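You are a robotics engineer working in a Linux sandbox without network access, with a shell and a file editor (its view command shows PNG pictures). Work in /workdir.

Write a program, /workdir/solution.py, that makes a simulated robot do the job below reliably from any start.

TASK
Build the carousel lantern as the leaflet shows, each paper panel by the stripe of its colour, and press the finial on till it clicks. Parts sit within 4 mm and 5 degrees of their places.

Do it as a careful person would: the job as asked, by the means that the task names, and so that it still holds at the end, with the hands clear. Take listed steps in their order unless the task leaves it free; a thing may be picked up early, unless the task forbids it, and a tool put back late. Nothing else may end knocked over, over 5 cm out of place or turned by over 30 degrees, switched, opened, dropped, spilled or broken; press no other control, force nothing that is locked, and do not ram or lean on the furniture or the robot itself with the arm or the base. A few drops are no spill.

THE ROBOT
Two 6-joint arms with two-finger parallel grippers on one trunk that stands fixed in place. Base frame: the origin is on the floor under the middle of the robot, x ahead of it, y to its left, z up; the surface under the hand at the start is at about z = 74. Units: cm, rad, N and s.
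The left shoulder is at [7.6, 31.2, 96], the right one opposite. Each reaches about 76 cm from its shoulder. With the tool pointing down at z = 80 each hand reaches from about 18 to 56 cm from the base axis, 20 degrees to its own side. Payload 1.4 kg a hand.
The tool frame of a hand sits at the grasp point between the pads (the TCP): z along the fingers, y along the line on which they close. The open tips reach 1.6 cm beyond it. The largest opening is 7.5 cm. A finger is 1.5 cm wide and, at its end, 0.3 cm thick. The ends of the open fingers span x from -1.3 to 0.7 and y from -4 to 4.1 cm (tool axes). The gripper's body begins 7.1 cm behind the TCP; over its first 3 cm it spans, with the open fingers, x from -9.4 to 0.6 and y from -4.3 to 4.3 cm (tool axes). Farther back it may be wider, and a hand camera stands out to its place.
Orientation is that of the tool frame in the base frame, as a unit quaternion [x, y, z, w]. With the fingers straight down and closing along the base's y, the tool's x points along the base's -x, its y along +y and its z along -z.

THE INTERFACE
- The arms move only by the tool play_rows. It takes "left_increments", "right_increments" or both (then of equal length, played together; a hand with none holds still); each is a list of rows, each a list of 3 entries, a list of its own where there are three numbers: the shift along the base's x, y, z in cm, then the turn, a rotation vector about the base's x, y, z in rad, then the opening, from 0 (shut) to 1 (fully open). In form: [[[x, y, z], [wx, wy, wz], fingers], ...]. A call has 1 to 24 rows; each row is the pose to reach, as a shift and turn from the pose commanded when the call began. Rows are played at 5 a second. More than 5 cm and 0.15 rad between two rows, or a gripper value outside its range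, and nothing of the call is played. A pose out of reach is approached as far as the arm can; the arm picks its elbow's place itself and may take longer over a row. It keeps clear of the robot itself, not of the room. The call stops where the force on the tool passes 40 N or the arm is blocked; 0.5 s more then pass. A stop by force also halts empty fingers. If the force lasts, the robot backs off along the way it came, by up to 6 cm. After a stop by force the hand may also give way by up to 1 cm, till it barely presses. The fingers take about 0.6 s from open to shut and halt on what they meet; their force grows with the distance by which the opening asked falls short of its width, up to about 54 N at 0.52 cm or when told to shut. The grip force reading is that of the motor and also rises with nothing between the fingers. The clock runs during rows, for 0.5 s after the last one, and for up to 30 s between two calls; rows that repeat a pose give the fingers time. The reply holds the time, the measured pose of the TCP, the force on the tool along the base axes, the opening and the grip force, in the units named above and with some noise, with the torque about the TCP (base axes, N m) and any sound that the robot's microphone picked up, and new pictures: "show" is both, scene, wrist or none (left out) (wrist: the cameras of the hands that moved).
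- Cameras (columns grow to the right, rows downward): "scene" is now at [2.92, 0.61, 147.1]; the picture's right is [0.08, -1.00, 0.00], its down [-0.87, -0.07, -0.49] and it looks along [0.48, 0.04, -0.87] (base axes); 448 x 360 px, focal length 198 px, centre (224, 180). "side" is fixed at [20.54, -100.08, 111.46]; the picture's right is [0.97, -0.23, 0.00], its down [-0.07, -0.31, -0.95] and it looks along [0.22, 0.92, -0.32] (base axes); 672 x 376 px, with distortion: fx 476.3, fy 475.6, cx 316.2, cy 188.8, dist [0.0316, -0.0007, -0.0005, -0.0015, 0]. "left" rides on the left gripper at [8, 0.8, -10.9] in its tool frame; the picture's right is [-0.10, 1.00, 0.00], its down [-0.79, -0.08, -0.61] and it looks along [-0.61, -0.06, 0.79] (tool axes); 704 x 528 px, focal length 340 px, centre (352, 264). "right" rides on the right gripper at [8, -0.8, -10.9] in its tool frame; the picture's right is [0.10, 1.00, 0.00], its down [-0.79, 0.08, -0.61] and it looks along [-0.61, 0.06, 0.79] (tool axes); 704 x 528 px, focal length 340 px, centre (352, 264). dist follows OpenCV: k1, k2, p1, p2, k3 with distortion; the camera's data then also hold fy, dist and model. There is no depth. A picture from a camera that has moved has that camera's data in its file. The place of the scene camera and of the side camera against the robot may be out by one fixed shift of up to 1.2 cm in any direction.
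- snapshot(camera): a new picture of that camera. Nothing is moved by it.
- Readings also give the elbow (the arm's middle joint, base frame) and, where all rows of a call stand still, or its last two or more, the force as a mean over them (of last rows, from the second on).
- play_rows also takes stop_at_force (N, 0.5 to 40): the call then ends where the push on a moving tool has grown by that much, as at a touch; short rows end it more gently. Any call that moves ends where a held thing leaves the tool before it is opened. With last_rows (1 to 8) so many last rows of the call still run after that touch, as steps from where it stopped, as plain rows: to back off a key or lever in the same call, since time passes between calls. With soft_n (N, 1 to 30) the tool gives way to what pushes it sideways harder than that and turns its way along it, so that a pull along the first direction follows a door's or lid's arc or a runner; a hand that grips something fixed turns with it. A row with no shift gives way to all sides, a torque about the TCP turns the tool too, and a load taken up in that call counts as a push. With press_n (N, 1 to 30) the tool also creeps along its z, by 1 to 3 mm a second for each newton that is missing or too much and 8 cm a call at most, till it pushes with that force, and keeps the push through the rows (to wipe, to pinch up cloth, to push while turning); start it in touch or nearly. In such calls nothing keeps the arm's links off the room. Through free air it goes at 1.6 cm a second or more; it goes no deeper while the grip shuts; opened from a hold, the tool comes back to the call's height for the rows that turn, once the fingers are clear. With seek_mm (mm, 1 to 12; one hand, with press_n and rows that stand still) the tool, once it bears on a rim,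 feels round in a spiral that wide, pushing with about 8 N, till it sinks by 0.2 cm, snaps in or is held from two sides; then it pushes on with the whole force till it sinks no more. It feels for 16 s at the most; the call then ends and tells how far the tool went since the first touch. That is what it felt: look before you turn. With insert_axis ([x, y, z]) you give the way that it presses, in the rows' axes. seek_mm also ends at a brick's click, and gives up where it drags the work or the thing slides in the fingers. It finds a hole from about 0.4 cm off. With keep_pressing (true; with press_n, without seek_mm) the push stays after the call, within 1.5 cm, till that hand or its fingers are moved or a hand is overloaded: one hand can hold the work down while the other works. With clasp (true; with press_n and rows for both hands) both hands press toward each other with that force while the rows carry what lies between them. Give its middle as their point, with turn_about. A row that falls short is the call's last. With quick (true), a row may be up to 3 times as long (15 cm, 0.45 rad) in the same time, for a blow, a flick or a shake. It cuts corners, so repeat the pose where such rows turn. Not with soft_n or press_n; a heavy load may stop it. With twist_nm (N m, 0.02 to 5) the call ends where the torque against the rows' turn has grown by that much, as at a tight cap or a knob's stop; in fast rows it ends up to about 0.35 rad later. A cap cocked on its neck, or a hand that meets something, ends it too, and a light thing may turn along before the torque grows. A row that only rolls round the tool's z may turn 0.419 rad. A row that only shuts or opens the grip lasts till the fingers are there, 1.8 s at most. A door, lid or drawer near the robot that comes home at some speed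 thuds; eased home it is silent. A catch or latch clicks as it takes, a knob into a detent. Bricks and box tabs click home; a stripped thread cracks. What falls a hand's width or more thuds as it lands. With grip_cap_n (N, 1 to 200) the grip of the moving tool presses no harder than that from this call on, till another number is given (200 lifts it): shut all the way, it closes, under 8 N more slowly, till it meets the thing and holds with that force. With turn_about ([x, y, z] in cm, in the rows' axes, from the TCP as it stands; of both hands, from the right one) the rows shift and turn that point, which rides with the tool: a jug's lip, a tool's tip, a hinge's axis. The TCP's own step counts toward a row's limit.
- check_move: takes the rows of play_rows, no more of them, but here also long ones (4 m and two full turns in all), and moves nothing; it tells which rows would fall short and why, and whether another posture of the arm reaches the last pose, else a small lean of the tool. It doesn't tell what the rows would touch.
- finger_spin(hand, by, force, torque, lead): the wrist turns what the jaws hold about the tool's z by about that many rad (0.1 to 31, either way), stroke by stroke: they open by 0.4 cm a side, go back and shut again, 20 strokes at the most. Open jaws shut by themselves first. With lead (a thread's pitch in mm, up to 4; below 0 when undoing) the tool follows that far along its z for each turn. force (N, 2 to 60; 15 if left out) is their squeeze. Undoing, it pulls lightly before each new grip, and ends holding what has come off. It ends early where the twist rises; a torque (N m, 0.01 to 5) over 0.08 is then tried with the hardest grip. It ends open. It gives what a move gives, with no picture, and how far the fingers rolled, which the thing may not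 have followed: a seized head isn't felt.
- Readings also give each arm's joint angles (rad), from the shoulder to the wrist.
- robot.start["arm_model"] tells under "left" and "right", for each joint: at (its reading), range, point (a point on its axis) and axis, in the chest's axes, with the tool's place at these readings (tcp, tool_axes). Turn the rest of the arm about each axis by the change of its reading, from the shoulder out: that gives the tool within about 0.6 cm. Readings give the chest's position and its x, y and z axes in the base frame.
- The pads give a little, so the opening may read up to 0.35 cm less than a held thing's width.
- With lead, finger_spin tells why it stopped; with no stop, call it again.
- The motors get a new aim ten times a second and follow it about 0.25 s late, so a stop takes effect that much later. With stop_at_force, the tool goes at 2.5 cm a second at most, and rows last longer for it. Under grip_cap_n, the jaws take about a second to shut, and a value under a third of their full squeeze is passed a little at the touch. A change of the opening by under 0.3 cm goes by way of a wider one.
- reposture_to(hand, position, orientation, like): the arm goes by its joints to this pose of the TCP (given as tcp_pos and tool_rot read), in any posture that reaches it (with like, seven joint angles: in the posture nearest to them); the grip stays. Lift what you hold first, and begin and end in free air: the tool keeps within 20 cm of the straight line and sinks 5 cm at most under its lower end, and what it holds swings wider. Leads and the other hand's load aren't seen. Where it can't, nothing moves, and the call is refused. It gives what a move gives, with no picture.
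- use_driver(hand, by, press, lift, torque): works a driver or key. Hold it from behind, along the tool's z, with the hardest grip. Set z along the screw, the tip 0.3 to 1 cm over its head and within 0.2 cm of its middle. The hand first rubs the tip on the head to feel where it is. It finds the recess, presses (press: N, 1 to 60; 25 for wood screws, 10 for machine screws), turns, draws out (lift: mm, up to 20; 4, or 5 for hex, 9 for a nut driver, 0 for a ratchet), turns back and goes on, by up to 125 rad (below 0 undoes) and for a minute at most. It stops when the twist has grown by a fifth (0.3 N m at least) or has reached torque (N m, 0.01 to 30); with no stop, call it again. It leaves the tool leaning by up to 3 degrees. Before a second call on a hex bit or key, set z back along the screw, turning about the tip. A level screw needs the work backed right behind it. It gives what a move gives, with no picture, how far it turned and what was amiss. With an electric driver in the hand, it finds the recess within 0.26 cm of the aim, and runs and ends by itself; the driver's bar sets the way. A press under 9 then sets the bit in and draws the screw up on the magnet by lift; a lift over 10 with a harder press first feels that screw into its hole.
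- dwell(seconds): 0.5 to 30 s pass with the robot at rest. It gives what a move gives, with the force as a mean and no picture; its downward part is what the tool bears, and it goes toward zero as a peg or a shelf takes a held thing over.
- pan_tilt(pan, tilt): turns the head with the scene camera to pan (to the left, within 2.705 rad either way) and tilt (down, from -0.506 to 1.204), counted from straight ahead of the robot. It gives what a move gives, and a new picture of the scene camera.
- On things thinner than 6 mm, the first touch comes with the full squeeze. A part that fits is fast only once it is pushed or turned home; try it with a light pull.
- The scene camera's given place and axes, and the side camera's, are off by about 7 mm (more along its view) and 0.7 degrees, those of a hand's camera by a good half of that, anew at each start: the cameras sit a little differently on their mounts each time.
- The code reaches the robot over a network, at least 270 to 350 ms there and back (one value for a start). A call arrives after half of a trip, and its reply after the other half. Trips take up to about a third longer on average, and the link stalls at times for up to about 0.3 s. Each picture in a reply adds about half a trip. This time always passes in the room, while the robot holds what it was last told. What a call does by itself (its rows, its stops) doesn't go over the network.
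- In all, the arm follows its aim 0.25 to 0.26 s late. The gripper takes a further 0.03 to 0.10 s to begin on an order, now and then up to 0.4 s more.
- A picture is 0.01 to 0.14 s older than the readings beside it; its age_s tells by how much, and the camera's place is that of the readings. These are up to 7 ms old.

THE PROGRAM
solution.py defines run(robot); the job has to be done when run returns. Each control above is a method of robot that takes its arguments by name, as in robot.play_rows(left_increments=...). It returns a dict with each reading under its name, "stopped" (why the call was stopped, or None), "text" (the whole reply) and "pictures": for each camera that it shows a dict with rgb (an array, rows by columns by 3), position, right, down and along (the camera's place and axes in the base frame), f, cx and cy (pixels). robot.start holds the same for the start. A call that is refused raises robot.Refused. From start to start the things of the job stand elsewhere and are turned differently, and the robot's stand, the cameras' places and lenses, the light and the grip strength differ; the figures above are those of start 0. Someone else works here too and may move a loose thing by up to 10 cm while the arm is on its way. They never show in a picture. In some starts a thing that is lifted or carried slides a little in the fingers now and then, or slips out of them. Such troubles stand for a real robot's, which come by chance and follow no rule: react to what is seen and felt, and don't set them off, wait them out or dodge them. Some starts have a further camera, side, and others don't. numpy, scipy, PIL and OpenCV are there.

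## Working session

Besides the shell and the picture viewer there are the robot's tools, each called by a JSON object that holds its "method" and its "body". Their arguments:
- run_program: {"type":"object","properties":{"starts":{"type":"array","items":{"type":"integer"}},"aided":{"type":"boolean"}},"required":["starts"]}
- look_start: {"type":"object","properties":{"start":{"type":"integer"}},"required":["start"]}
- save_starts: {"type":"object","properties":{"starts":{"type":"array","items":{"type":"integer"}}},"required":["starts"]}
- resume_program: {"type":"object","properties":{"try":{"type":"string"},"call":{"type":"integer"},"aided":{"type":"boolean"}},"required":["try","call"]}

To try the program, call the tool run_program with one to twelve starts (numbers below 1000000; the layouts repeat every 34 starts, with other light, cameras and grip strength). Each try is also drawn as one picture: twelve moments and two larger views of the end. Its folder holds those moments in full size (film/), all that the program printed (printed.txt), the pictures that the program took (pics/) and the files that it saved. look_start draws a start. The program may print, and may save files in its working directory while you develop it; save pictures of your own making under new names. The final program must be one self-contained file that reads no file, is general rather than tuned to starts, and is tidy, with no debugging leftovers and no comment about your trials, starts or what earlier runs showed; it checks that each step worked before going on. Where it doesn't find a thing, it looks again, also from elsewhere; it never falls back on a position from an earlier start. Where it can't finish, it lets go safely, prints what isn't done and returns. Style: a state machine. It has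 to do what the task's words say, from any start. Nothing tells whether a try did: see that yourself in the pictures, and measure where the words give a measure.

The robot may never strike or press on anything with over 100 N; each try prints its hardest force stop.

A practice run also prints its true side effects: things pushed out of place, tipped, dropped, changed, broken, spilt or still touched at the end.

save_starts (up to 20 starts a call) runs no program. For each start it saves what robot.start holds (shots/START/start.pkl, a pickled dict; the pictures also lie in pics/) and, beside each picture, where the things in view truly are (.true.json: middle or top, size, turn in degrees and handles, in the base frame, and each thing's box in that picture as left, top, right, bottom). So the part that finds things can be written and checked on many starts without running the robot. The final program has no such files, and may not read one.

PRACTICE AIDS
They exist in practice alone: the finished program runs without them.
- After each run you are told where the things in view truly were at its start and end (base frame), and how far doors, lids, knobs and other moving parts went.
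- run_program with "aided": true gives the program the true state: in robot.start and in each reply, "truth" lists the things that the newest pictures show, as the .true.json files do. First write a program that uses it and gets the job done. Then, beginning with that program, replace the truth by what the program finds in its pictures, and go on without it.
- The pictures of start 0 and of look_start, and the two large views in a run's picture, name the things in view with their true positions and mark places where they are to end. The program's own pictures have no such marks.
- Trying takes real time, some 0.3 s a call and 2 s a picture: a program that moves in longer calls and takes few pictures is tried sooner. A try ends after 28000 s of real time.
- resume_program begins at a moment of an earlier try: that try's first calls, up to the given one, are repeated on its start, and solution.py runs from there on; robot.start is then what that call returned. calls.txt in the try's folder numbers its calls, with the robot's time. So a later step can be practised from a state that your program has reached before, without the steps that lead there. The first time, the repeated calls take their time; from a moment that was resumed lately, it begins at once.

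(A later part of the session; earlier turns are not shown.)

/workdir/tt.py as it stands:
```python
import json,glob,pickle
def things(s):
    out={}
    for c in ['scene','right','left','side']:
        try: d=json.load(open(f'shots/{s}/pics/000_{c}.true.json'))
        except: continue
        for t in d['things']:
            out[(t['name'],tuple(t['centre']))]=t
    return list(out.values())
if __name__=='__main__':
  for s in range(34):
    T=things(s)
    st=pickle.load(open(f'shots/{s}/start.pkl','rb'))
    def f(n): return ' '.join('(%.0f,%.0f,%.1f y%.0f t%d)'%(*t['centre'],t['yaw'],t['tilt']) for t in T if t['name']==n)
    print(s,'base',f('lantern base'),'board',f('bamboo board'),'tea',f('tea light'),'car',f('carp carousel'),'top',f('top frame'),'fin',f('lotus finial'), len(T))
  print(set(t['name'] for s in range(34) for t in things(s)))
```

```bash
cd /workdir; cat > t2.py <<'E'
from tt import *
import numpy as np
for s in range(34):
    T=things(s)
    st=pickle.load(open(f'shots/{s}/start.pkl','rb'))
    def f(n): return ' '.join('(%.1f,%.1f,%.1f y%.0f t%d)'%(*t['centre'],t['yaw'],t['tilt']) for t in T if n in t['name'])
    print(s,'P',f('post')[:26],'G',f('green'),'Y',f('yellow'),'sp',f('spindle'), 'L',np.round(st['left_tcp_pos']),'R',np.round(st['right_tcp_pos']),st['head pan, tilt'],st['scene']['f'] if 'scene' in st else st['pictures']['scene']['f'], np.round(st['pictures']['scene']['position']), st['pictures']['left']['f'],st['pictures']['right']['f'],list(st['pictures']))
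E
python3 t2.py | cut -c1-260; python3 -c "
import cv2,numpy as np
ims=[cv2.imread(f'shots/{i}/pics/000_right.png') for i in [1,2,6,9,13,16]]
cv2.imwrite('v/a.png',np.vstack([np.hstack([cv2.rotate(i,cv2.ROTATE_180) for i in ims[r*3:r*3+3]]) for r in range(2)]))
"
```

```text
0 P (32.8,15.5,83.0 y-90 t0) ( G (33.0,28.0,81.2 y-90 t1) Y (50.4,28.0,81.2 y-90 t1) sp (50.2,8.0,80.4 y-90 t0) L [26. 47. 97.] R [ 32. -10.  97.] [0.08, 1.063] 197.8 [  3.   1. 147.] 340.0 340.0 ['scene', 'right', 'left', 'side']
1 P (37.8,20.5,83.0 y-90 t0) ( G (38.0,33.0,81.2 y-90 t1) Y (55.4,33.0,81.2 y-90 t1) sp (55.2,13.0,80.4 y-90 t0) L [ 25.  48. 103.] R [ 27.  -7. 101.] [0.01, 1.049] 204.5 [  3.   0. 147.] 340.0 340.0 ['scene', 'right', 'left', 'side']
2 P (33.5,26.0,83.0 y-89 t0) ( G (33.0,38.5,81.2 y-89 t2) Y (50.4,38.9,81.2 y-89 t2) sp (51.0,18.9,80.4 y-89 t0) L [23. 50. 97.] R [32. -9. 97.] [-0.038, 1.201] 191.8 [  2.  -0. 146.] 340.0 340.0 ['scene', 'right', 'left', 'side']
3 P (32.8,25.5,83.0 y-90 t0) ( G (33.0,38.0,81.2 y-90 t1) Y (50.4,38.0,81.2 y-90 t1) sp (50.2,18.0,80.4 y-90 t0) L [22. 51. 96.] R [ 27.  -5. 100.] [0.033, 1.093] 188.6 [  3.   0. 147.] 340.0 340.0 ['scene', 'right', 'left', 'side']
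4 P (37.8,25.5,83.0 y-90 t0) ( G (38.0,38.0,81.2 y-90 t1) Y (55.4,38.0,81.2 y-90 t1) sp (55.2,18.0,80.4 y-90 t0) L [23. 50. 99.] R [32. -9. 97.] [0.086, 1.047] 226.3 [  3.   1. 147.] 340.0 340.0 ['scene', 'right', 'left', 'side']
5 P (37.8,25.5,83.0 y-90 t0) ( G (38.0,38.0,81.2 y-90 t1) Y (55.4,38.0,81.2 y-90 t1) sp (55.2,18.0,80.4 y-90 t0) L [31. 31. 97.] R [27. -1. 97.] [0.129, 1.028] 212.5 [  3.   1. 147.] 340.0 340.0 ['scene', 'right', 'left', 'side']
6 P (37.8,20.5,83.0 y-90 t0) ( G (38.0,33.0,81.2 y-90 t1) Y (55.4,33.0,81.2 y-90 t1) sp (55.2,13.0,80.4 y-90 t0) L [ 33.  22. 101.] R [27. -5. 97.] [0.026, 1.019] 227.0 [  3.   0. 147.] 340.0 340.0 ['scene', 'right', 'left', 'side']
7 P (37.8,10.5,83.0 y-90 t0) ( G (38.0,23.0,81.2 y-90 t1) Y (55.4,23.0,81.2 y-90 t1) sp (55.2,3.0,80.4 y-90 t0) L [28. 45. 96.] R [ 30. -15. 101.] [-0.192, 0.998] 167.9 [  3.  -2. 148.] 340.0 340.0 ['scene', 'right', 'left', 'side']
8 P (42.8,15.5,83.0 y-90 t0) ( G (43.0,28.0,81.2 y-90 t1) Y (60.4,28.0,81.2 y-90 t1) sp (60.2,8.0,80.4 y-90 t0) L [ 25.  48. 101.] R [26. -7. 99.] [0.002, 1.033] 229.2 [  3.   0. 147.] 340.0 340.0 ['scene', 'right', 'left', 'side']
9 P (32.8,20.5,83.0 y-90 t0) ( G (33.0,33.0,81.2 y-90 t1) Y (50.4,33.0,81.2 y-90 t1) sp (50.2,13.0,80.4 y-90 t0) L [32. 24. 97.] R [ 27.  -8. 103.] [-0.169, 1.103] 203.9 [  2.  -1. 147.] 340.0 340.0 ['scene', 'right', 'left', 'side']
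10 P (37.8,15.5,83.0 y-90 t0) ( G (38.0,28.0,81.2 y-90 t1) Y (55.4,28.0,81.2 y-90 t1) sp (55.2,8.0,80.4 y-90 t0) L [28. 44. 97.] R [ 30. -15.  97.] [0.033, 0.991] 229.1 [  4.   0. 148.] 340.0 340.0 ['scene', 'right', 'left', 'side']
11 P (32.8,15.5,83.0 y-90 t0) ( G (33.0,28.0,81.2 y-90 t1) Y (50.4,28.0,81.2 y-90 t1) sp (50.2,8.0,80.4 y-90 t0) L [ 26.  47. 101.] R [ 31. -12.  97.] [-0.134, 1.037] 167.3 [  3.  -1. 147.] 340.0 340.0 ['scene', 'right', 'left', 'side']
12 P (37.8,25.5,83.0 y-90 t0) ( G (38.0,38.0,81.2 y-90 t1) Y (55.4,38.0,81.2 y-90 t1) sp (55.2,18.0,80.4 y-90 t0) L [ 22.  51. 102.] R [27. -4. 97.] [-0.054, 1.047] 189.7 [  3.  -0. 147.] 340.0 340.0 ['scene', 'right', 'left', 'side']
13 P (42.8,25.5,83.0 y-90 t0) ( G (43.0,38.0,81.2 y-90 t1) Y (60.4,38.0,81.2 y-90 t1) sp (60.2,18.0,80.4 y-90 t0) L [23. 50. 98.] R [ 26.  -9. 103.] [0.115, 0.991] 174.0 [  3.   1. 148.] 340.0 340.0 ['scene', 'right', 'left', 'side']
14 P (38.2,26.9,83.0 y-94 t0) ( G (39.2,39.4,81.2 y-94 t1) Y (56.6,38.2,81.2 y-94 t1) sp (55.0,18.2,80.4 y-94 t0) L [22. 51. 96.] R [27. -6. 97.] [0.246, 0.86] 193.1 [  4.   2. 149.] 340.0 340.0 ['scene', 'right', 'left', 'side']
15 P (37.8,20.5,83.0 y-90 t0) ( G (38.0,33.0,81.2 y-90 t1) Y (55.4,33.0,81.2 y-90 t1) sp (55.2,13.0,80.4 y-90 t0) L [26. 46. 97.] R [ 27. -46. 100.] [-0.08, 1.173] 201.6 [  2.  -1. 146.] 340.0 340.0 ['scene', 'right', 'left', 'side']
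16 P (32.8,30.5,83.0 y-90 t0) ( G (33.0,43.0,81.2 y-90 t1) Y (50.4,43.0,81.2 y-90 t1) sp (50.2,23.0,80.4 y-90 t0) L [ 19.  52. 100.] R [27. -3. 97.] [0.08, 1.072] 224.0 [  3.   1. 147.] 340.0 340.0 ['scene', 'right', 'left', 'side']
17 P (37.8,15.5,83.0 y-90 t0) ( G (38.0,28.0,81.2 y-90 t1) Y (55.4,28.0,81.2 y-90 t1) sp (55.2,8.0,80.4 y-90 t0) L [ 28.  44. 101.] R [ 29. -16.  99.] [-0.264, 0.969] 196.1 [  3.  -2. 148.] 340.0 340.0 ['scene', 'right', 'left', 'side']
18 P (37.8,20.5,83.0 y-90 t0) ( G (38.0,33.0,81.2 y-90 t1) Y (55.4,33.0,81.2 y-90 t1) sp (55.2,13.0,80.4 y-90 t0) L [25. 48. 97.] R [ 31. -13.  97.] [0.173, 1.169] 184.0 [  2.   1. 146.] 340.0 340.0 ['scene', 'right', 'left', 'side']
19 P (38.8,13.7,83.0 y-78 t0) ( G (36.3,26.0,81.2 y-78 t1) Y (53.3,29.6,81.2 y-78 t1) sp (57.3,10.0,80.4 y-78 t0) L [27. 46. 96.] R [ 30. -14.  97.] [-0.044, 0.895] 192.5 [  4.  -0. 148.] 340.0 340.0 ['scene', 'right', 'left', 'side']
20 P (32.8,15.5,83.0 y-90 t0) ( G (33.0,28.0,81.2 y-90 t1) Y (50.4,28.0,81.2 y-90 t1) sp (50.2,8.0,80.4 y-90 t0) L [28. 43. 96.] R [ 33. -22.  97.] [-0.126, 1.091] 185.9 [  3.  -1. 147.] 340.0 340.0 ['scene', 'right', 'left', 'side']
21 P (27.8,25.5,83.0 y-90 t0) ( G (28.0,38.0,81.2 y-90 t1) Y (45.4,38.0,81.2 y-90 t1) sp (45.2,18.0,80.4 y-90 t0) L [20. 52. 99.] R [27.  1. 97.] [-0.101, 1.108] 224.3 [  3.  -1. 147.] 340.0 340.0 ['scene', 'right', 'left', 'side']
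22 P (37.8,20.5,83.0 y-90 t0) ( G (38.0,33.0,81.2 y-90 t1) Y (55.4,33.0,81.2 y-90 t1) sp (55.2,13.0,80.4 y-90 t0) L [24. 49. 96.] R [ 31. -12.  97.] [0.052, 1.162] 196.3 [  2.   0. 146.] 340.0 340.0 ['scene', 'right', 'left', 'side']
23 P (32.8,25.5,83.0 y-90 t0) ( G (33.0,38.0,81.2 y-90 t1) Y (50.4,38.0,81.2 y-90 t1) sp (50.2,18.0,80.4 y-90 t0) L [24. 49. 96.] R [ 26.  -8. 102.] [-0.106, 1.018] 185.8 [  3.  -1. 147.] 340.0 340.0 ['scene', 'right', 'left', 'side']
24 P (42.8,10.5,83.0 y-90 t0) ( G (43.0,23.0,81.2 y-90 t1) Y (60.4,23.0,81.2 y-90 t1) sp (60.2,3.0,80.4 y-90 t0) L [ 27.  45. 100.] R [ 30. -14. 101.] [-0.15, 0.993] 210.1 [  3.  -1. 148.] 340.0 340.0 ['scene', 'right', 'left', 'side']
25 P (32.8,20.5,83.0 y-90 t0) ( G (33.0,33.0,81.2 y-90 t1) Y (50.4,33.0,81.2 y-90 t1) sp (50.2,13.0,80.4 y-90 t0) L [24. 50. 96.] R [27. -6. 97.] [-0.188, 1.133] 205.5 [  2.  -1. 147.] 340.0 340.0 ['scene', 'right', 'left', 'side']
26 P (42.8,25.5,83.0 y-90 t0) ( G (43.0,38.0,81.2 y-90 t1) Y (60.4,38.0,81.2 y-90 t1) sp (60.2,18.0,80.4 y-90 t0) L [23. 49. 96.] R [ 31. -10.  97.] [-0.019, 0.88] 179.8 [  4.  -0. 149.] 340.0 340.0 ['scene', 'right', 'left', 'side']
27 P (32.8,15.5,83.0 y-90 t0) ( G (33.0,28.0,81.2 y-90 t1) Y (50.4,28.0,81.2 y-90 t1) sp (50.2,8.0,80.4 y-90 t0) L [30. 15. 97.] R [ 32. -11.  97.] [0.016, 1.077] 207.2 [  3.   0. 147.] 340.0 340.0 ['scene', 'right', 'left', 'side']
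28 P (36.9,16.4,83.0 y-93 t0) ( G (37.8,28.9,81.2 y-93 t1) Y (55.1,27.9,81.2 y-93 t1) sp (53.9,7.9,80.4 y-93 t0) L [25. 48. 97.] R [32. -9. 97.] [-0.052, 0.962] 227.9 [  4.  -0. 148.] 340.0 340.0 ['scene', 'right', 'left', 'side']
29 P (37.8,10.5,83.0 y-90 t0) ( G (38.0,23.0,81.2 y-90 t1) Y (55.4,23.0,81.2 y-90 t1) sp (55.2,3.0,80.4 y-90 t0) L [28. 45. 97.] R [ 30. -15.  97.] [-0.065, 0.916] 233.0 [  4.  -1. 148.] 340.0 340.0 ['scene', 'right', 'left', 'side']
30 P (42.8,25.5,83.0 y-90 t0) ( G (43.0,38.0,81.2 y-90 t1) Y (60.4,38.0,81.2 y-90 t1) sp (60.2,18.0,80.4 y-90 t0) L [25. 48. 96.] R [ 28. -44.  97.] [-0.033, 1.136] 209.1 [  2.  -0. 147.] 340.0 340.0 ['scene', 'right', 'left', 'side']
31 P (37.8,20.5,83.0 y-90 t0) ( G (38.0,33.0,81.2 y-90 t1) Y (55.4,33.0,81.2 y-90 t1) sp (55.2,13.0,80.4 y-90 t0) L [26. 47. 97.] R [ 31. -14.  97.] [-0.002, 1.045] 167.0 [  3.  -0. 147.] 340.0 340.0 ['scene', 'right', 'left', 'side']
32 P (32.8,15.5,83.0 y-90 t0) ( G (33.0,28.0,81.2 y-90 t1) Y (50.4,28.0,81.2 y-90 t1) sp (50.2,8.0,80.4 y-90 t0) L [26. 46. 97.] R [ 31. -12.  97.] [-0.019, 1.026] 222.6 [  3.  -0. 147.] 340.0 340.0 ['scene', 'right', 'left', 'side']
33 P (37.8,20.5,83.0 y-90 t0) ( G (38.0,33.0,81.2 y-90 t1) Y (55.4,33.0,81.2 y-90 t1) sp (55.2,13.0,80.4 y-90 t0) L [ 24.  49. 103.] R [ 25.  -9. 100.] [-0.112, 1.082] 175.7 [  3.  -1. 147.] 340.0 340.0 ['scene', 'right', 'left', 'side']
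```

View /workdir/v/a.png

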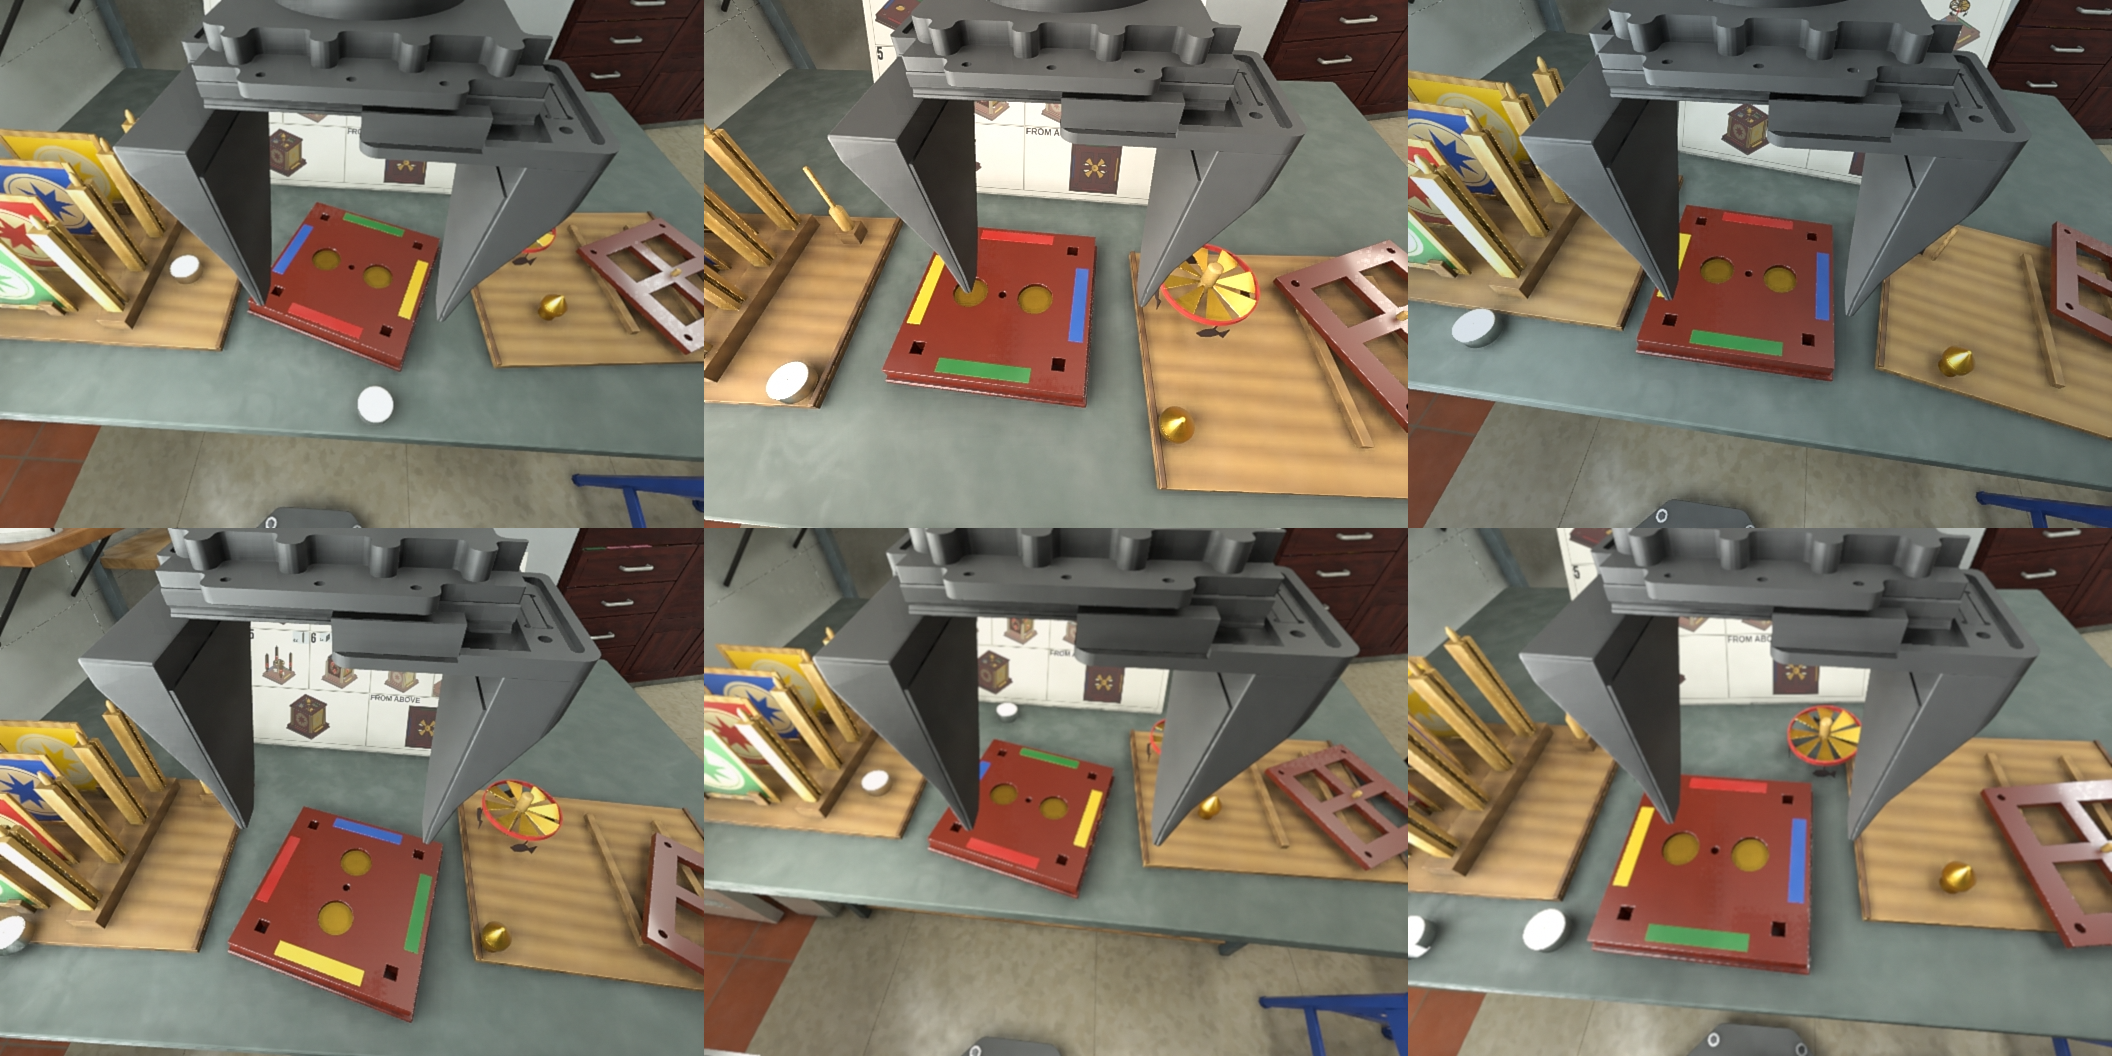

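```bash
cd /workdir; mkdir -p src; cat > kin0.py <<'E'
import numpy as np, pickle
from scipy.spatial.transform import Rotation as Rot
np.set_printoptions(precision=3,suppress=True,linewidth=160)
def fk(m,q):
    R=np.eye(3);t=np.zeros(3);pts=[]
    for i in range(7):
        ax=np.array(m['axis'][i]);p=np.array(m['point'][i])
        pts.append((R@p+t,R@ax))
        if not ax.any(): continue
        Ri=Rot.from_rotvec(ax/np.linalg.norm(ax)*(q[i]-m['at'][i])).as_matrix()
        t=t+R@(p-Ri@p);R=R@Ri
    return R@np.array(m['tcp'])+t,R@np.array(m['tool_axes']).T,pts
if __name__=='__main__':
  for s in (0,1,5):
    st=pickle.load(open(f'shots/{s}/start.pkl','rb'))
    for h in ('left','right'):
        m=st['arm_model'][h]
        p,R,pts=fk(m,[0,0,0,np.pi/2,np.pi/2,np.pi/2,0])
        print(s,h,p,R.ravel(),st['chest position']);print(np.array([np.r_[a,b] for a,b in pts]))
        print(st[h+'_tool_rot'],st[h+'_joint angles'])
E
python3 kin0.py | head -42
```

```text
0 left [28.101 29.996  8.373] [-1. -0. -0. -0.  1. -0.  0. -0. -1.] [-0.03, -0.01, 95.99]
[[ 6.    30.    -4.09   0.     0.    -1.   ]
 [ 7.995 29.996  0.    -0.     1.     0.   ]
 [ 7.995 29.996  0.     0.     0.     0.   ]
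 [ 7.996 29.999 26.401 -0.     1.     0.   ]
 [32.502 29.996 32.399 -0.     1.     0.   ]
 [36.448 30.    25.004  1.     0.    -0.   ]
 [32.505 30.    21.469  0.     0.     1.   ]]
[-0.004, 1.0, 0.002, -0.002] [-0.616, 0.093, 0.0, 1.787, 1.264, 1.576, -0.609]
0 right [ 28.099 -30.004   8.37 ] [-1.  0. -0.  0.  1.  0.  0.  0. -1.] [-0.03, -0.01, 95.99]
[[  6.    -30.     -4.09    0.      0.      1.   ]
 [  8.    -29.994   0.      0.      1.      0.   ]
 [  8.    -29.994   0.      0.      0.      0.   ]
 [  8.003 -29.995  26.399   0.      1.     -0.   ]
 [ 32.505 -29.998  32.402   0.      1.      0.   ]
 [ 36.451 -29.998  25.004  -1.      0.      0.   ]
 [ 32.505 -30.     21.472  -0.      0.     -1.   ]]
[-0.005, 1.0, 0.006, -0.001] [0.579, 0.33, 0.0, 1.482, 1.326, 1.559, 0.569]
1 left [28.099 30.004  8.369] [-1. -0.  0.  0.  1. -0. -0.  0. -1.] [-0.01, 0.01, 96.02]
[[ 6.    30.    -4.09   0.     0.    -1.   ]
 [ 8.001 30.     0.     0.     1.     0.   ]
 [ 8.001 30.     0.     0.     0.     0.   ]
 [ 7.992 29.997 26.399  0.     1.    -0.   ]
 [32.497 29.995 32.402  0.     1.     0.   ]
 [36.447 30.003 25.006  1.    -0.     0.   ]
 [32.498 29.996 21.47  -0.     0.     1.   ]]
[-0.006, 1.0, 0.009, 0.004] [-0.668, 0.087, 0.0, 1.543, 1.496, 1.581, -0.656]
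1 right [ 28.104 -30.004   8.369] [-1.  0.  0.  0.  1. -0. -0.  0. -1.] [-0.01, 0.01, 96.02]
[[  6.    -30.     -4.09    0.      0.      1.   ]
 [  8.002 -30.001   0.      0.      1.      0.   ]
 [  8.002 -30.001   0.      0.      0.      0.   ]
 [  7.998 -30.003  26.403   0.      1.      0.   ]
 [ 32.496 -30.001  32.398   0.      1.      0.   ]
 [ 36.448 -29.998  25.004  -1.      0.     -0.   ]
 [ 32.5   -30.001  21.468   0.     -0.     -1.   ]]
[-0.005, 1.0, -0.005, 0.003] [0.761, 0.279, 0.0, 1.4, 1.464, 1.583, 0.75]
5 left [28.108 29.996  8.37 ] [-1. -0.  0. -0.  1. -0. -0. -0. -1.] [-0.0, -0.01, 96.0]
[[ 6.    30.    -4.09   0.     0.    -1.   ]
 [ 8.    30.002  0.    -0.     1.     0.   ]
 [ 8.    30.002  0.     0.     0.     0.   ]
 [ 8.    29.994 26.403 -0.     1.    -0.   ]
 [32.506 29.996 32.398 -0.     1.    -0.   ]
```

```bash
cd /workdir; cat > tri0.py <<'E'
import numpy as np,json
np.set_printoptions(precision=1,suppress=True)
def ray(c,u,v):
    d=np.array(c['along'])+np.array(c['right'])*(u-c['cx'])/c['f']+np.array(c['down'])*(v-c['cy'])/c['f']
    return np.array(c['position']),d/np.linalg.norm(d)
def tri(rs):
    A=sum(np.eye(3)-np.outer(d,d) for p,d in rs);b=sum((np.eye(3)-np.outer(d,d))@p for p,d in rs)
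    return np.linalg.solve(A,b)
a=json.load(open('shots/0/pics/000_scene.json'));b=json.load(open('shots/0/pics/000_side.json'))
for p,q in [((213,67),(442.3,67.3)),((322,77),(549.3,89)),((208,138),(379.3,171.7))]:
    print(tri([ray(a,*p),ray(b,*q)]))
E
python3 tri0.py
cat > src/geom.py <<'E'
import math
import time

import cv2
import numpy as np
from scipy.spatial.transform import Rotation

UP = np.array([0.0, 0.0, 1.0])
TABLE_Z = 74.0


# ---------------------------------------------------------------- poses

def rot(vector):
    return cv2.Rodrigues(np.asarray(vector, float))[0]


def rotvec(matrix):
    return Rotation.from_matrix(matrix).as_rotvec()


def rot_x(angle):
    return rot([angle, 0.0, 0.0])


def rot_y(angle):
    return rot([0.0, angle, 0.0])


def rot_z(angle):
    return rot([0.0, 0.0, angle])


def pose(position=(0, 0, 0), turn=None):
    out = np.eye(4)
    out[:3, 3] = position
    if turn is not None:
        out[:3, :3] = turn
    return out


def inv(T):
    return pose(-T[:3, :3].T @ T[:3, 3], T[:3, :3].T)


def apply(T, points):
    return np.asarray(points, float) @ T[:3, :3].T + T[:3, 3]


def shifted(T, shift):
    return pose(T[:3, 3] + np.asarray(shift, float), T[:3, :3])


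def unit(v):
    v = np.asarray(v, float)
    return v / max(np.linalg.norm(v), 1e-12)


def wrap(angle, period=2 * math.pi):
    return (angle + period / 2) % period - period / 2


def yaw_of(T):
    return math.atan2(T[1, 0] - T[0, 1], T[0, 0] + T[1, 1])


def tilt_of(T):
    return math.acos(min(1.0, max(-1.0, T[2, 2])))


def down(yaw=0.0, pitch=0.0, roll=0.0):
    """Tool axes with the fingers down; pitch leans them away from the camera's side."""
    return rot_z(yaw) @ rot_y(-pitch) @ rot_x(roll) @ np.diag([-1.0, 1.0, -1.0])
E
cat > src/explore_lib.py <<'E'

import pickle
class Ex:
    def __init__(s, robot):
        s.r=robot; s.last=robot.start; s.cmd={h:s.meas(h) for h in ('left','right')}; s.grip={'left':1.0,'right':1.0}; s.n=0; s.log=[]
    def meas(s,h):
        return pose(s.last[h+'_tcp_pos'],Rotation.from_quat(s.last[h+'_tool_rot']).as_matrix())
    def move(s,h,T,grip=None,step=3.0,hold=1,**kw):
        if grip is not None: s.grip[h]=grip
        while True:
            C=s.cmd[h]; d=T[:3,3]-C[:3,3]; w=rotvec(T[:3,:3]@C[:3,:3].T)
            n=max(1,int(math.ceil(max(np.linalg.norm(d)/step,np.linalg.norm(w)/0.14))))
            m=min(n,24-hold)
            rows=[[list(d*(i+1)/n),list(w*(i+1)/n),s.grip[h]] for i in range(m)]
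            rows+=[rows[-1]]*hold
            s.last=s.r.play_rows(**{h+'_increments':rows},**kw)
            s.cmd[h]=pose(C[:3,3]+d*m/n,rot(w*m/n)@C[:3,:3])
            M=s.meas(h)
            print(h,'cmd',np.round(s.cmd[h][:3,3],2),'err',np.round(M[:3,3]-s.cmd[h][:3,3],2),np.round(np.degrees(rotvec(M[:3,:3]@s.cmd[h][:3,:3].T)),1),'F',s.last[h+'_contact_force'],'t',s.last['t'],s.last['stopped'])
            if m==n or s.last['stopped']: return s.last
    def snap(s,c,tag=''):
        o=s.r.snapshot(camera=c)
        s.log.append(dict(tag=tag,cam=c,pic={k:v for k,v in o['pictures'][c].items() if k!='rgb'},read={k:v for k,v in s.last.items() if k!='pictures'},truth=o.get('truth')))
        cv2.imwrite('x%03d.png'%s.n,o['pictures'][c]['rgb'][:,:,::-1]); s.n+=1
        pickle.dump(s.log,open('log.pkl','wb'))
        return o
E
cat > src/ex1.py <<'E'

def run(robot):
    e=Ex(robot)
    for y,x,z,p in [(-10,55,102,.6),(-2,60,98,.6),(-18,60,98,.6),(-18,62,104,.9),(-2,62,104,.9)]:
        e.move('right',pose([x,y,z],down(0,p)))
        o=e.snap('right')
    print(o.keys()); print(o['text']); print(e.last['text'])
    e.move('right',pose([45,-11,100],down(0,0)))
    for y,x,z,p,yaw in [(-11,48,92,0,0),(-11,48,85,0,0),(-30,46,88,0,0),(-48,52,90,0,0),(-21,32,84,0,0)]:
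        e.move('right',pose([x,y,z],down(yaw,p)))
        o=e.snap('right')
    print(robot.check_move(right_increments=[[[0,0,30],[0,0,0],1]])['text'])
    e.move('right',pose([30,-40,100],down(0,0)))
    e.snap('scene')
    for y,x,z,p,yaw in [(28,35,100,0,0),(15,38,100,0,0),(8,52,98,0,0),(15,46,98,0,-1.2)]:
        e.move('left',pose([x,y,z],down(yaw,p)))
        o=e.snap('left')
E
cat src/geom.py src/explore_lib.py src/ex1.py > solution.py
```

```text
[ 78.3  10.9 101.7]
[ 76.2 -30.7 101.3]
[64.3 13.1 75.6]
```

{"method": "run_program", "body": {"starts": [0], "aided": true}}

```text
start 0: the program ran to its end; ended at 43 s after 32 calls; force stops 0; side effects: none; picture: runs/003_start0/film.png
truly, at the start (base frame, cm): lantern base middle [43.1, -11.4, 75.4], turned -94.0 degrees; grooved post middle [32.8, 15.5, 83.0], turned -90.0 degrees; grooved post middle [38.6, 15.5, 83.0], turned -90.0 degrees; grooved post middle [44.4, 15.5, 83.0], turned -90.0 degrees; grooved post middle [50.2, 15.5, 83.0], turned -90.0 degrees; green paper panel middle [33.0, 28.0, 81.2], turned -90.0 degrees; red paper panel middle [38.8, 28.0, 81.2], turned -90.0 degrees; blue paper panel middle [44.6, 28.0, 81.2], turned -90.0 degrees; yellow paper panel middle [50.4, 28.0, 81.2], turned -90.0 degrees; tea light middle [55.3, 20.2, 75.3], turned -96.0 degrees; tea light middle [24.0, 23.3, 74.9], turned 148.0 degrees; bamboo spindle middle [50.2, 8.0, 80.4], turned -90.0 degrees; carp carousel middle [41.1, -29.6, 77.6], turned -97.0 degrees; top frame middle [48.9, -48.0, 76.6], turned 105.0 degrees; lotus finial middle [27.7, -20.6, 76.0], turned 179.0 degrees; bamboo board middle [41.5, 19.5, 75.6], turned -90.0 degrees
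truly, at the end (base frame, cm): lantern base middle [43.1, -11.4, 75.4], turned -94.0 degrees; grooved post middle [32.8, 15.5, 83.0], turned -90.0 degrees; grooved post middle [38.6, 15.5, 83.0], turned -90.0 degrees; grooved post middle [44.4, 15.5, 83.0], turned -90.0 degrees; grooved post middle [50.2, 15.5, 83.0], turned -90.0 degrees; green paper panel middle [33.0, 28.0, 81.2], turned -90.0 degrees; red paper panel middle [38.8, 28.0, 81.2], turned -90.0 degrees; blue paper panel middle [44.6, 28.0, 81.2], turned -90.0 degrees; yellow paper panel middle [50.4, 28.0, 81.2], turned -90.0 degrees; tea light middle [55.3, 20.2, 75.3], turned -96.0 degrees; tea light middle [24.0, 23.3, 74.9], turned 148.0 degrees; bamboo spindle middle [50.2, 8.0, 80.4], turned -90.0 degrees; carp carousel middle [41.1, -29.6, 77.6], turned -97.0 degrees; top frame middle [48.9, -48.0, 76.6], turned 105.0 degrees; lotus finial middle [27.7, -20.6, 76.0], turned 179.0 degrees; bamboo board middle [41.5, 19.5, 75.6], turned -90.0 degrees
5 -5.85  1.36] [-0.6  2.6 -0.7] F [9.3, 1.6, 4.0] t 7.3 None
right cmd [ 62. -18. 104.] err [-3.67 -5.75  2.19] [ 0.6  1.7 -0.1] F [6.5, 0.8, 3.3] t 9.5 None
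right cmd [ 62.  -2. 104.] err [-3.86 -5.68  3.36] [ 0.6 -0.7  1.1] F [-9.4, -5.1, -5.7] t 12.2 None
dict_keys(['stopped', 'text', 'taken', 'truth', 'pictures'])
taken
t: 12.2
left_tcp_pos: [25.68, 47.11, 96.58]
left_tool_rot: [-0.004, 1.0, 0.002, -0.002]
left_contact_force: [-0.2, 0.3, 0.3]
left_wrist_torque: [0.01, 0.02, -0.01]
left_opening: 7.5
left_grasp_force: 0.0
left_joint angles: [-0.616, 0.093, 0.0, 1.787, 1.264, 1.576, -0.609]
left_elbow: [9.58, 32.73, 122.24]
right_tcp_pos: [58.14, -7.68, 107.36]
right_tool_rot: [-0.006, 0.898, 0.009, 0.441]
right_contact_force: [-9.4, -5.1, -5.7]
right_wrist_torque: [0.06, -0.04, 0.08]
right_opening: 7.51
right_grasp_force: 0.0
right_joint angles: [0.485, 0.642, 0.0, 0.819, 0.822, 1.927, 0.307]
right_elbow: [21.69, -21.67, 117.15]
right joints allow a turn about the tool's z of: [1.745, -2.443]
chest position: [-0.03, -0.01, 95.99]
chest axes: [[1.0, 0.0, 0.0], [0.0, 1.0, 0.0], [0.0, 0.0, 1.0]]
head pan, tilt: [0.08, 1.063]
right cmd [ 45. -11. 100.] err [ 5.94 -1.2   5.74] [  3.  -28.5  -0.3] F [-9.0, -3.6, -7.8] t 14.6 None
right cmd [ 48. -11.  92.] err [ 2.41 -2.49  3.61] [ -0.8 -17.9  -0.2] F [7.4, 3.5, 2.5] t 16.2 None
right cmd [ 48. -11.  85.] err [ 1.91 -2.66  3.17] [ -1.  -17.2  -0.1] F [6.8, 3.1, -0.7] t 18.4 None
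right cmd [ 46. -30.  88.] err [ 2.78 -2.72  3.35] [ -0.6 -18.5  -0.9] F [5.6, -0.4, -0.4] t 21.3 None
right cmd [ 52. -48.  90.] err [ 3.61 -2.63  5.18] [ -2.5 -23.5  -0.6] F [-4.0, 1.7, -1.7] t 24.1 None
right cmd [ 32. -21.  84.] err [ 2.2  -1.71  3.98] [  0.3 -17.8   0.7] F [5.3, 1.2, -0.1] t 28.1 None
right hand would fall short: row 1 (row 1: joint 4 at its end (1 is at the shoulder); short by 7.0 cm and 0.0 rad; no clear posture reaches the last pose from here; it does with the tool turned by [0.349, -0.367, 0.122] rad about the base axes)
right cmd [ 30. -40. 100.] err [ 2.23 -1.69  4.05] [ -0.9 -19.5  -0.6] F [-3.7, 3.1, -4.1] t 31.7 None
left cmd [ 35.  28. 100.] err [-0.19  0.17  0.03] [-0.2 -0.7 -0.3] F [-4.6, 0.9, -2.6] t 34.9 None
left cmd [ 38.  15. 100.] err [-0.09  0.1   0.31] [-0.8 -0.6 -0.3] F [-5.7, 3.0, -3.0] t 37.4 None
left cmd [52.  8. 98.] err [-13.43   6.79   2.03] [-0.7 -0.5 -0.1] F [-7.4, 4.1, -4.6] t 38.9 None
left cmd [46. 15. 98.] err [-13.23   6.65   1.75] [-0.1  1.1  1.4] F [5.4, -1.3, 2.2] t 42.2 None
```

```bash
cd /workdir; ls runs/003_start0 runs/003_start0/*/ | head -70 | tr '\n' ' '; head -5 runs/003_start0/printed.txt; tail -5 runs/003_start0/printed.txt; head -c 1500 runs/003_start0/calls.txt
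```

```text
runs/003_start0: calls.txt film film.png log.pkl pics printed.txt solution.py x000.png x001.png x002.png x003.png x004.png x005.png x006.png x007.png x008.png x009.png x010.png x011.png x012.png x013.png x014.png  runs/003_start0/film/: 00_0s.png 01_7s.png 02_13s.png 03_13s.png 04_18s.png 05_24s.png 06_32s.png 07_32s.png 08_37s.png 09_37s.png 10_43s.png 11_43s.png  runs/003_start0/pics/: 000_left.json 000_left.png 000_right.json 000_right.png 000_scene.json 000_scene.png 000_side.json 000_side.png 002_right.json 002_right.png 004_right.json 004_right.png 007_right.json 007_right.png 009_right.json 009_right.png 011_right.json 011_right.png 015_right.json 015_right.png 018_right.json 018_right.png 020_right.json 020_right.png 023_right.json 023_right.png 025_right.json 025_right.png 029_scene.json 029_scene.png 031_left.json right cmd [ 55. -10. 102.] err [-0.65  0.27  0.11] [0.9 0.4 0.3] F [-7.9, -3.4, -3.7] t 2.7 None
right cmd [60. -2. 98.] err [-3.58 -5.84  3.7 ] [ 1.  -1.4  0.7] F [-5.0, -3.3, -1.0] t 4.5 None
right cmd [ 60. -18.  98.] err [-3.85 -5.85  1.36] [-0.6  2.6 -0.7] F [9.3, 1.6, 4.0] t 7.3 None
right cmd [ 62. -18. 104.] err [-3.67 -5.75  2.19] [ 0.6  1.7 -0.1] F [6.5, 0.8, 3.3] t 9.5 None
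right cmd [ 62.  -2. 104.] err [-3.86 -5.68  3.36] [ 0.6 -0.7  1.1] F [-9.4, -5.1, -5.7] t 12.2 None
right cmd [ 30. -40. 100.] err [ 2.23 -1.69  4.05] [ -0.9 -19.5  -0.6] F [-3.7, 3.1, -4.1] t 31.7 None
left cmd [ 35.  28. 100.] err [-0.19  0.17  0.03] [-0.2 -0.7 -0.3] F [-4.6, 0.9, -2.6] t 34.9 None
left cmd [ 38.  15. 100.] err [-0.09  0.1   0.31] [-0.8 -0.6 -0.3] F [-5.7, 3.0, -3.0] t 37.4 None
left cmd [52.  8. 98.] err [-13.43   6.79   2.03] [-0.7 -0.5 -0.1] F [-7.4, 4.1, -4.6] t 38.9 None
left cmd [46. 15. 98.] err [-13.23   6.65   1.75] [-0.1  1.1  1.4] F [5.4, -1.3, 2.2] t 42.2 None
1 2.7 s play_rows
2 3.1 s snapshot
3 4.5 s play_rows
4 4.8 s snapshot
5 7.3 s play_rows
6 7.6 s snapshot
7 9.5 s play_rows
8 9.8 s snapshot
9 12.2 s play_rows
10 12.6 s snapshot
11 14.6 s play_rows
12 16.2 s play_rows
13 16.6 s snapshot
14 18.4 s play_rows
15 18.7 s snapshot
16 21.3 s play_rows
17 21.7 s snapshot
18 24.1 s play_rows
19 24.4 s snapshot
20 28.1 s play_rows
21 28.4 s snapshot
22 28.9 s check_move
23 31.7 s play_rows
24 32.1 s snapshot
25 34.9 s play_rows
26 35.2 s snapshot
27 37.4 s play_rows
28 37.7 s snapshot
29 38.9 s play_rows
30 39.2 s snapshot
31 42.2 s play_rows
32 42.5 s snapshot
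```

```bash
cd /workdir; cat > mos.py <<'E'
import sys,cv2,numpy as np
# mos.py out cols scale rot files...
out,cols,sc,r=sys.argv[1],int(sys.argv[2]),float(sys.argv[3]),int(sys.argv[4])
ims=[]
for f in sys.argv[5:]:
    crop=None
    if ':' in f: f,c=f.split(':');crop=list(map(int,c.split(',')))
    i=cv2.imread(f)
    if r: i=cv2.rotate(i,cv2.ROTATE_180)
    if crop: i=i[crop[1]:crop[3],crop[0]:crop[2]]
    i=cv2.resize(i,None,fx=sc,fy=sc,interpolation=cv2.INTER_CUBIC if sc>1 else cv2.INTER_AREA)
    cv2.putText(i,f.split('/')[-1][:-4],(3,12),0,.45,(255,0,255),1)
    ims.append(i)
H=max(i.shape[0] for i in ims);W=max(i.shape[1] for i in ims)
ims=[cv2.copyMakeBorder(i,0,H-i.shape[0],0,W-i.shape[1],0) for i in ims]
while len(ims)%cols: ims.append(ims[0]*0)
cv2.imwrite(out,np.vstack([np.hstack(ims[k:k+cols]) for k in range(0,len(ims),cols)]))
E
R=runs/003_start0; python3 mos.py v/a.png 2 1 1 $R/x000.png $R/x002.png $R/x003.png $R/x004.png
```

```text
(no output)
```

View /workdir/v/a.png

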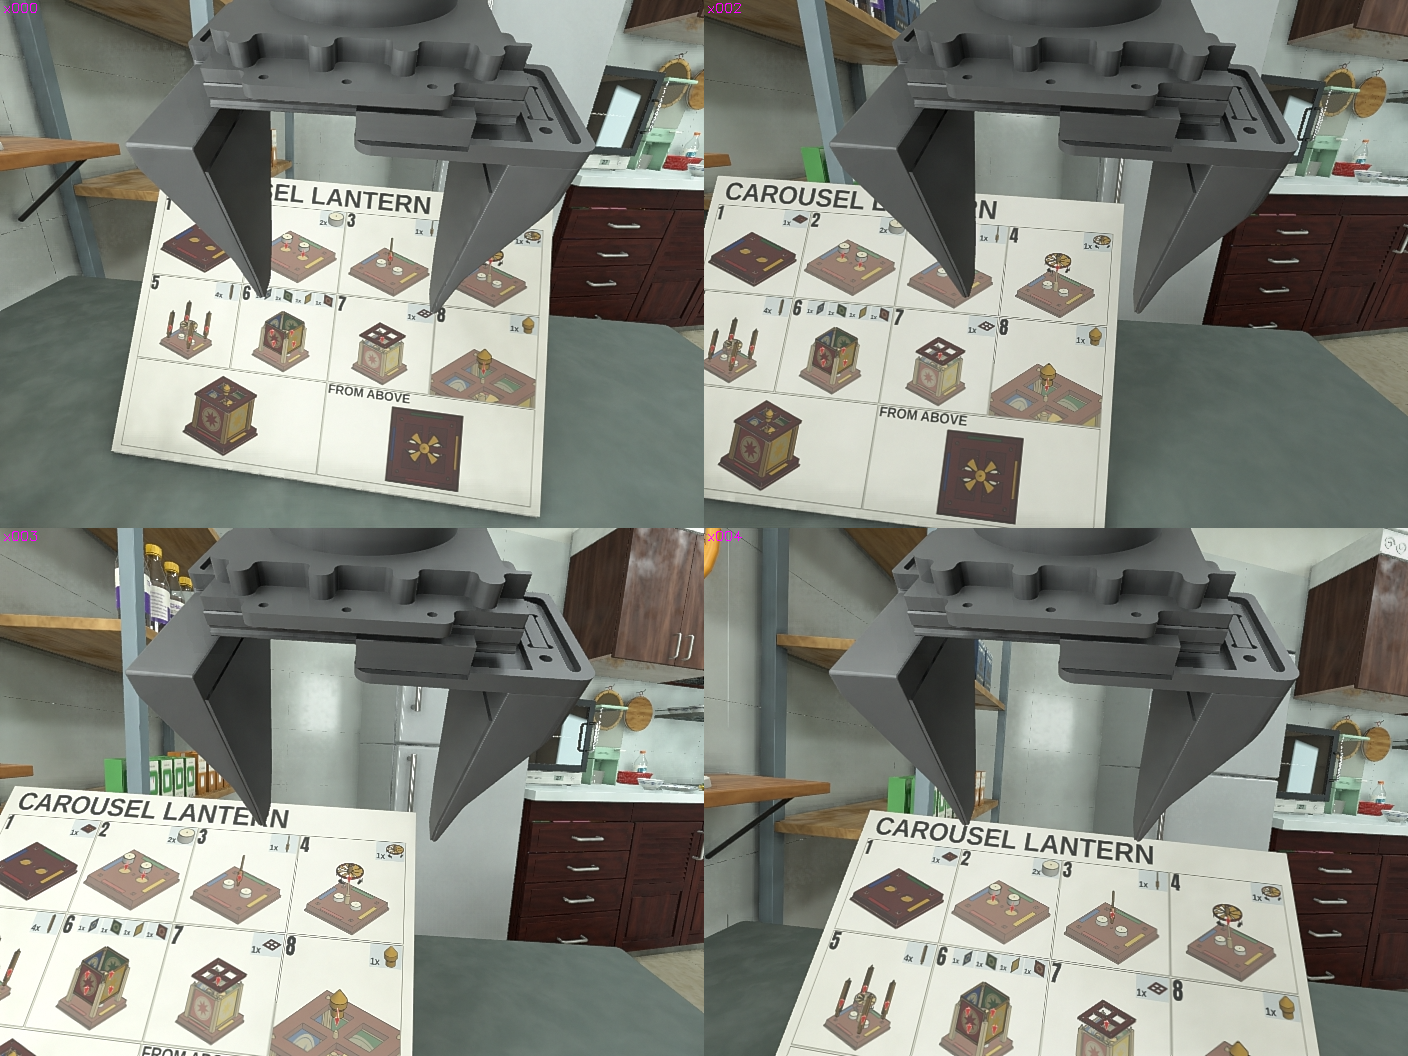

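```bash
cd /workdir; R=runs/003_start0; python3 mos.py v/a.png 1 3 1 $R/x004.png:100,300,620,528 $R/x000.png:100,270,620,500; python3 mos.py v/b.png 3 0.9 1 $R/x005.png $R/x006.png $R/x007.png $R/x008.png $R/x011.png $R/x012.png
```

```text
(no output)
```

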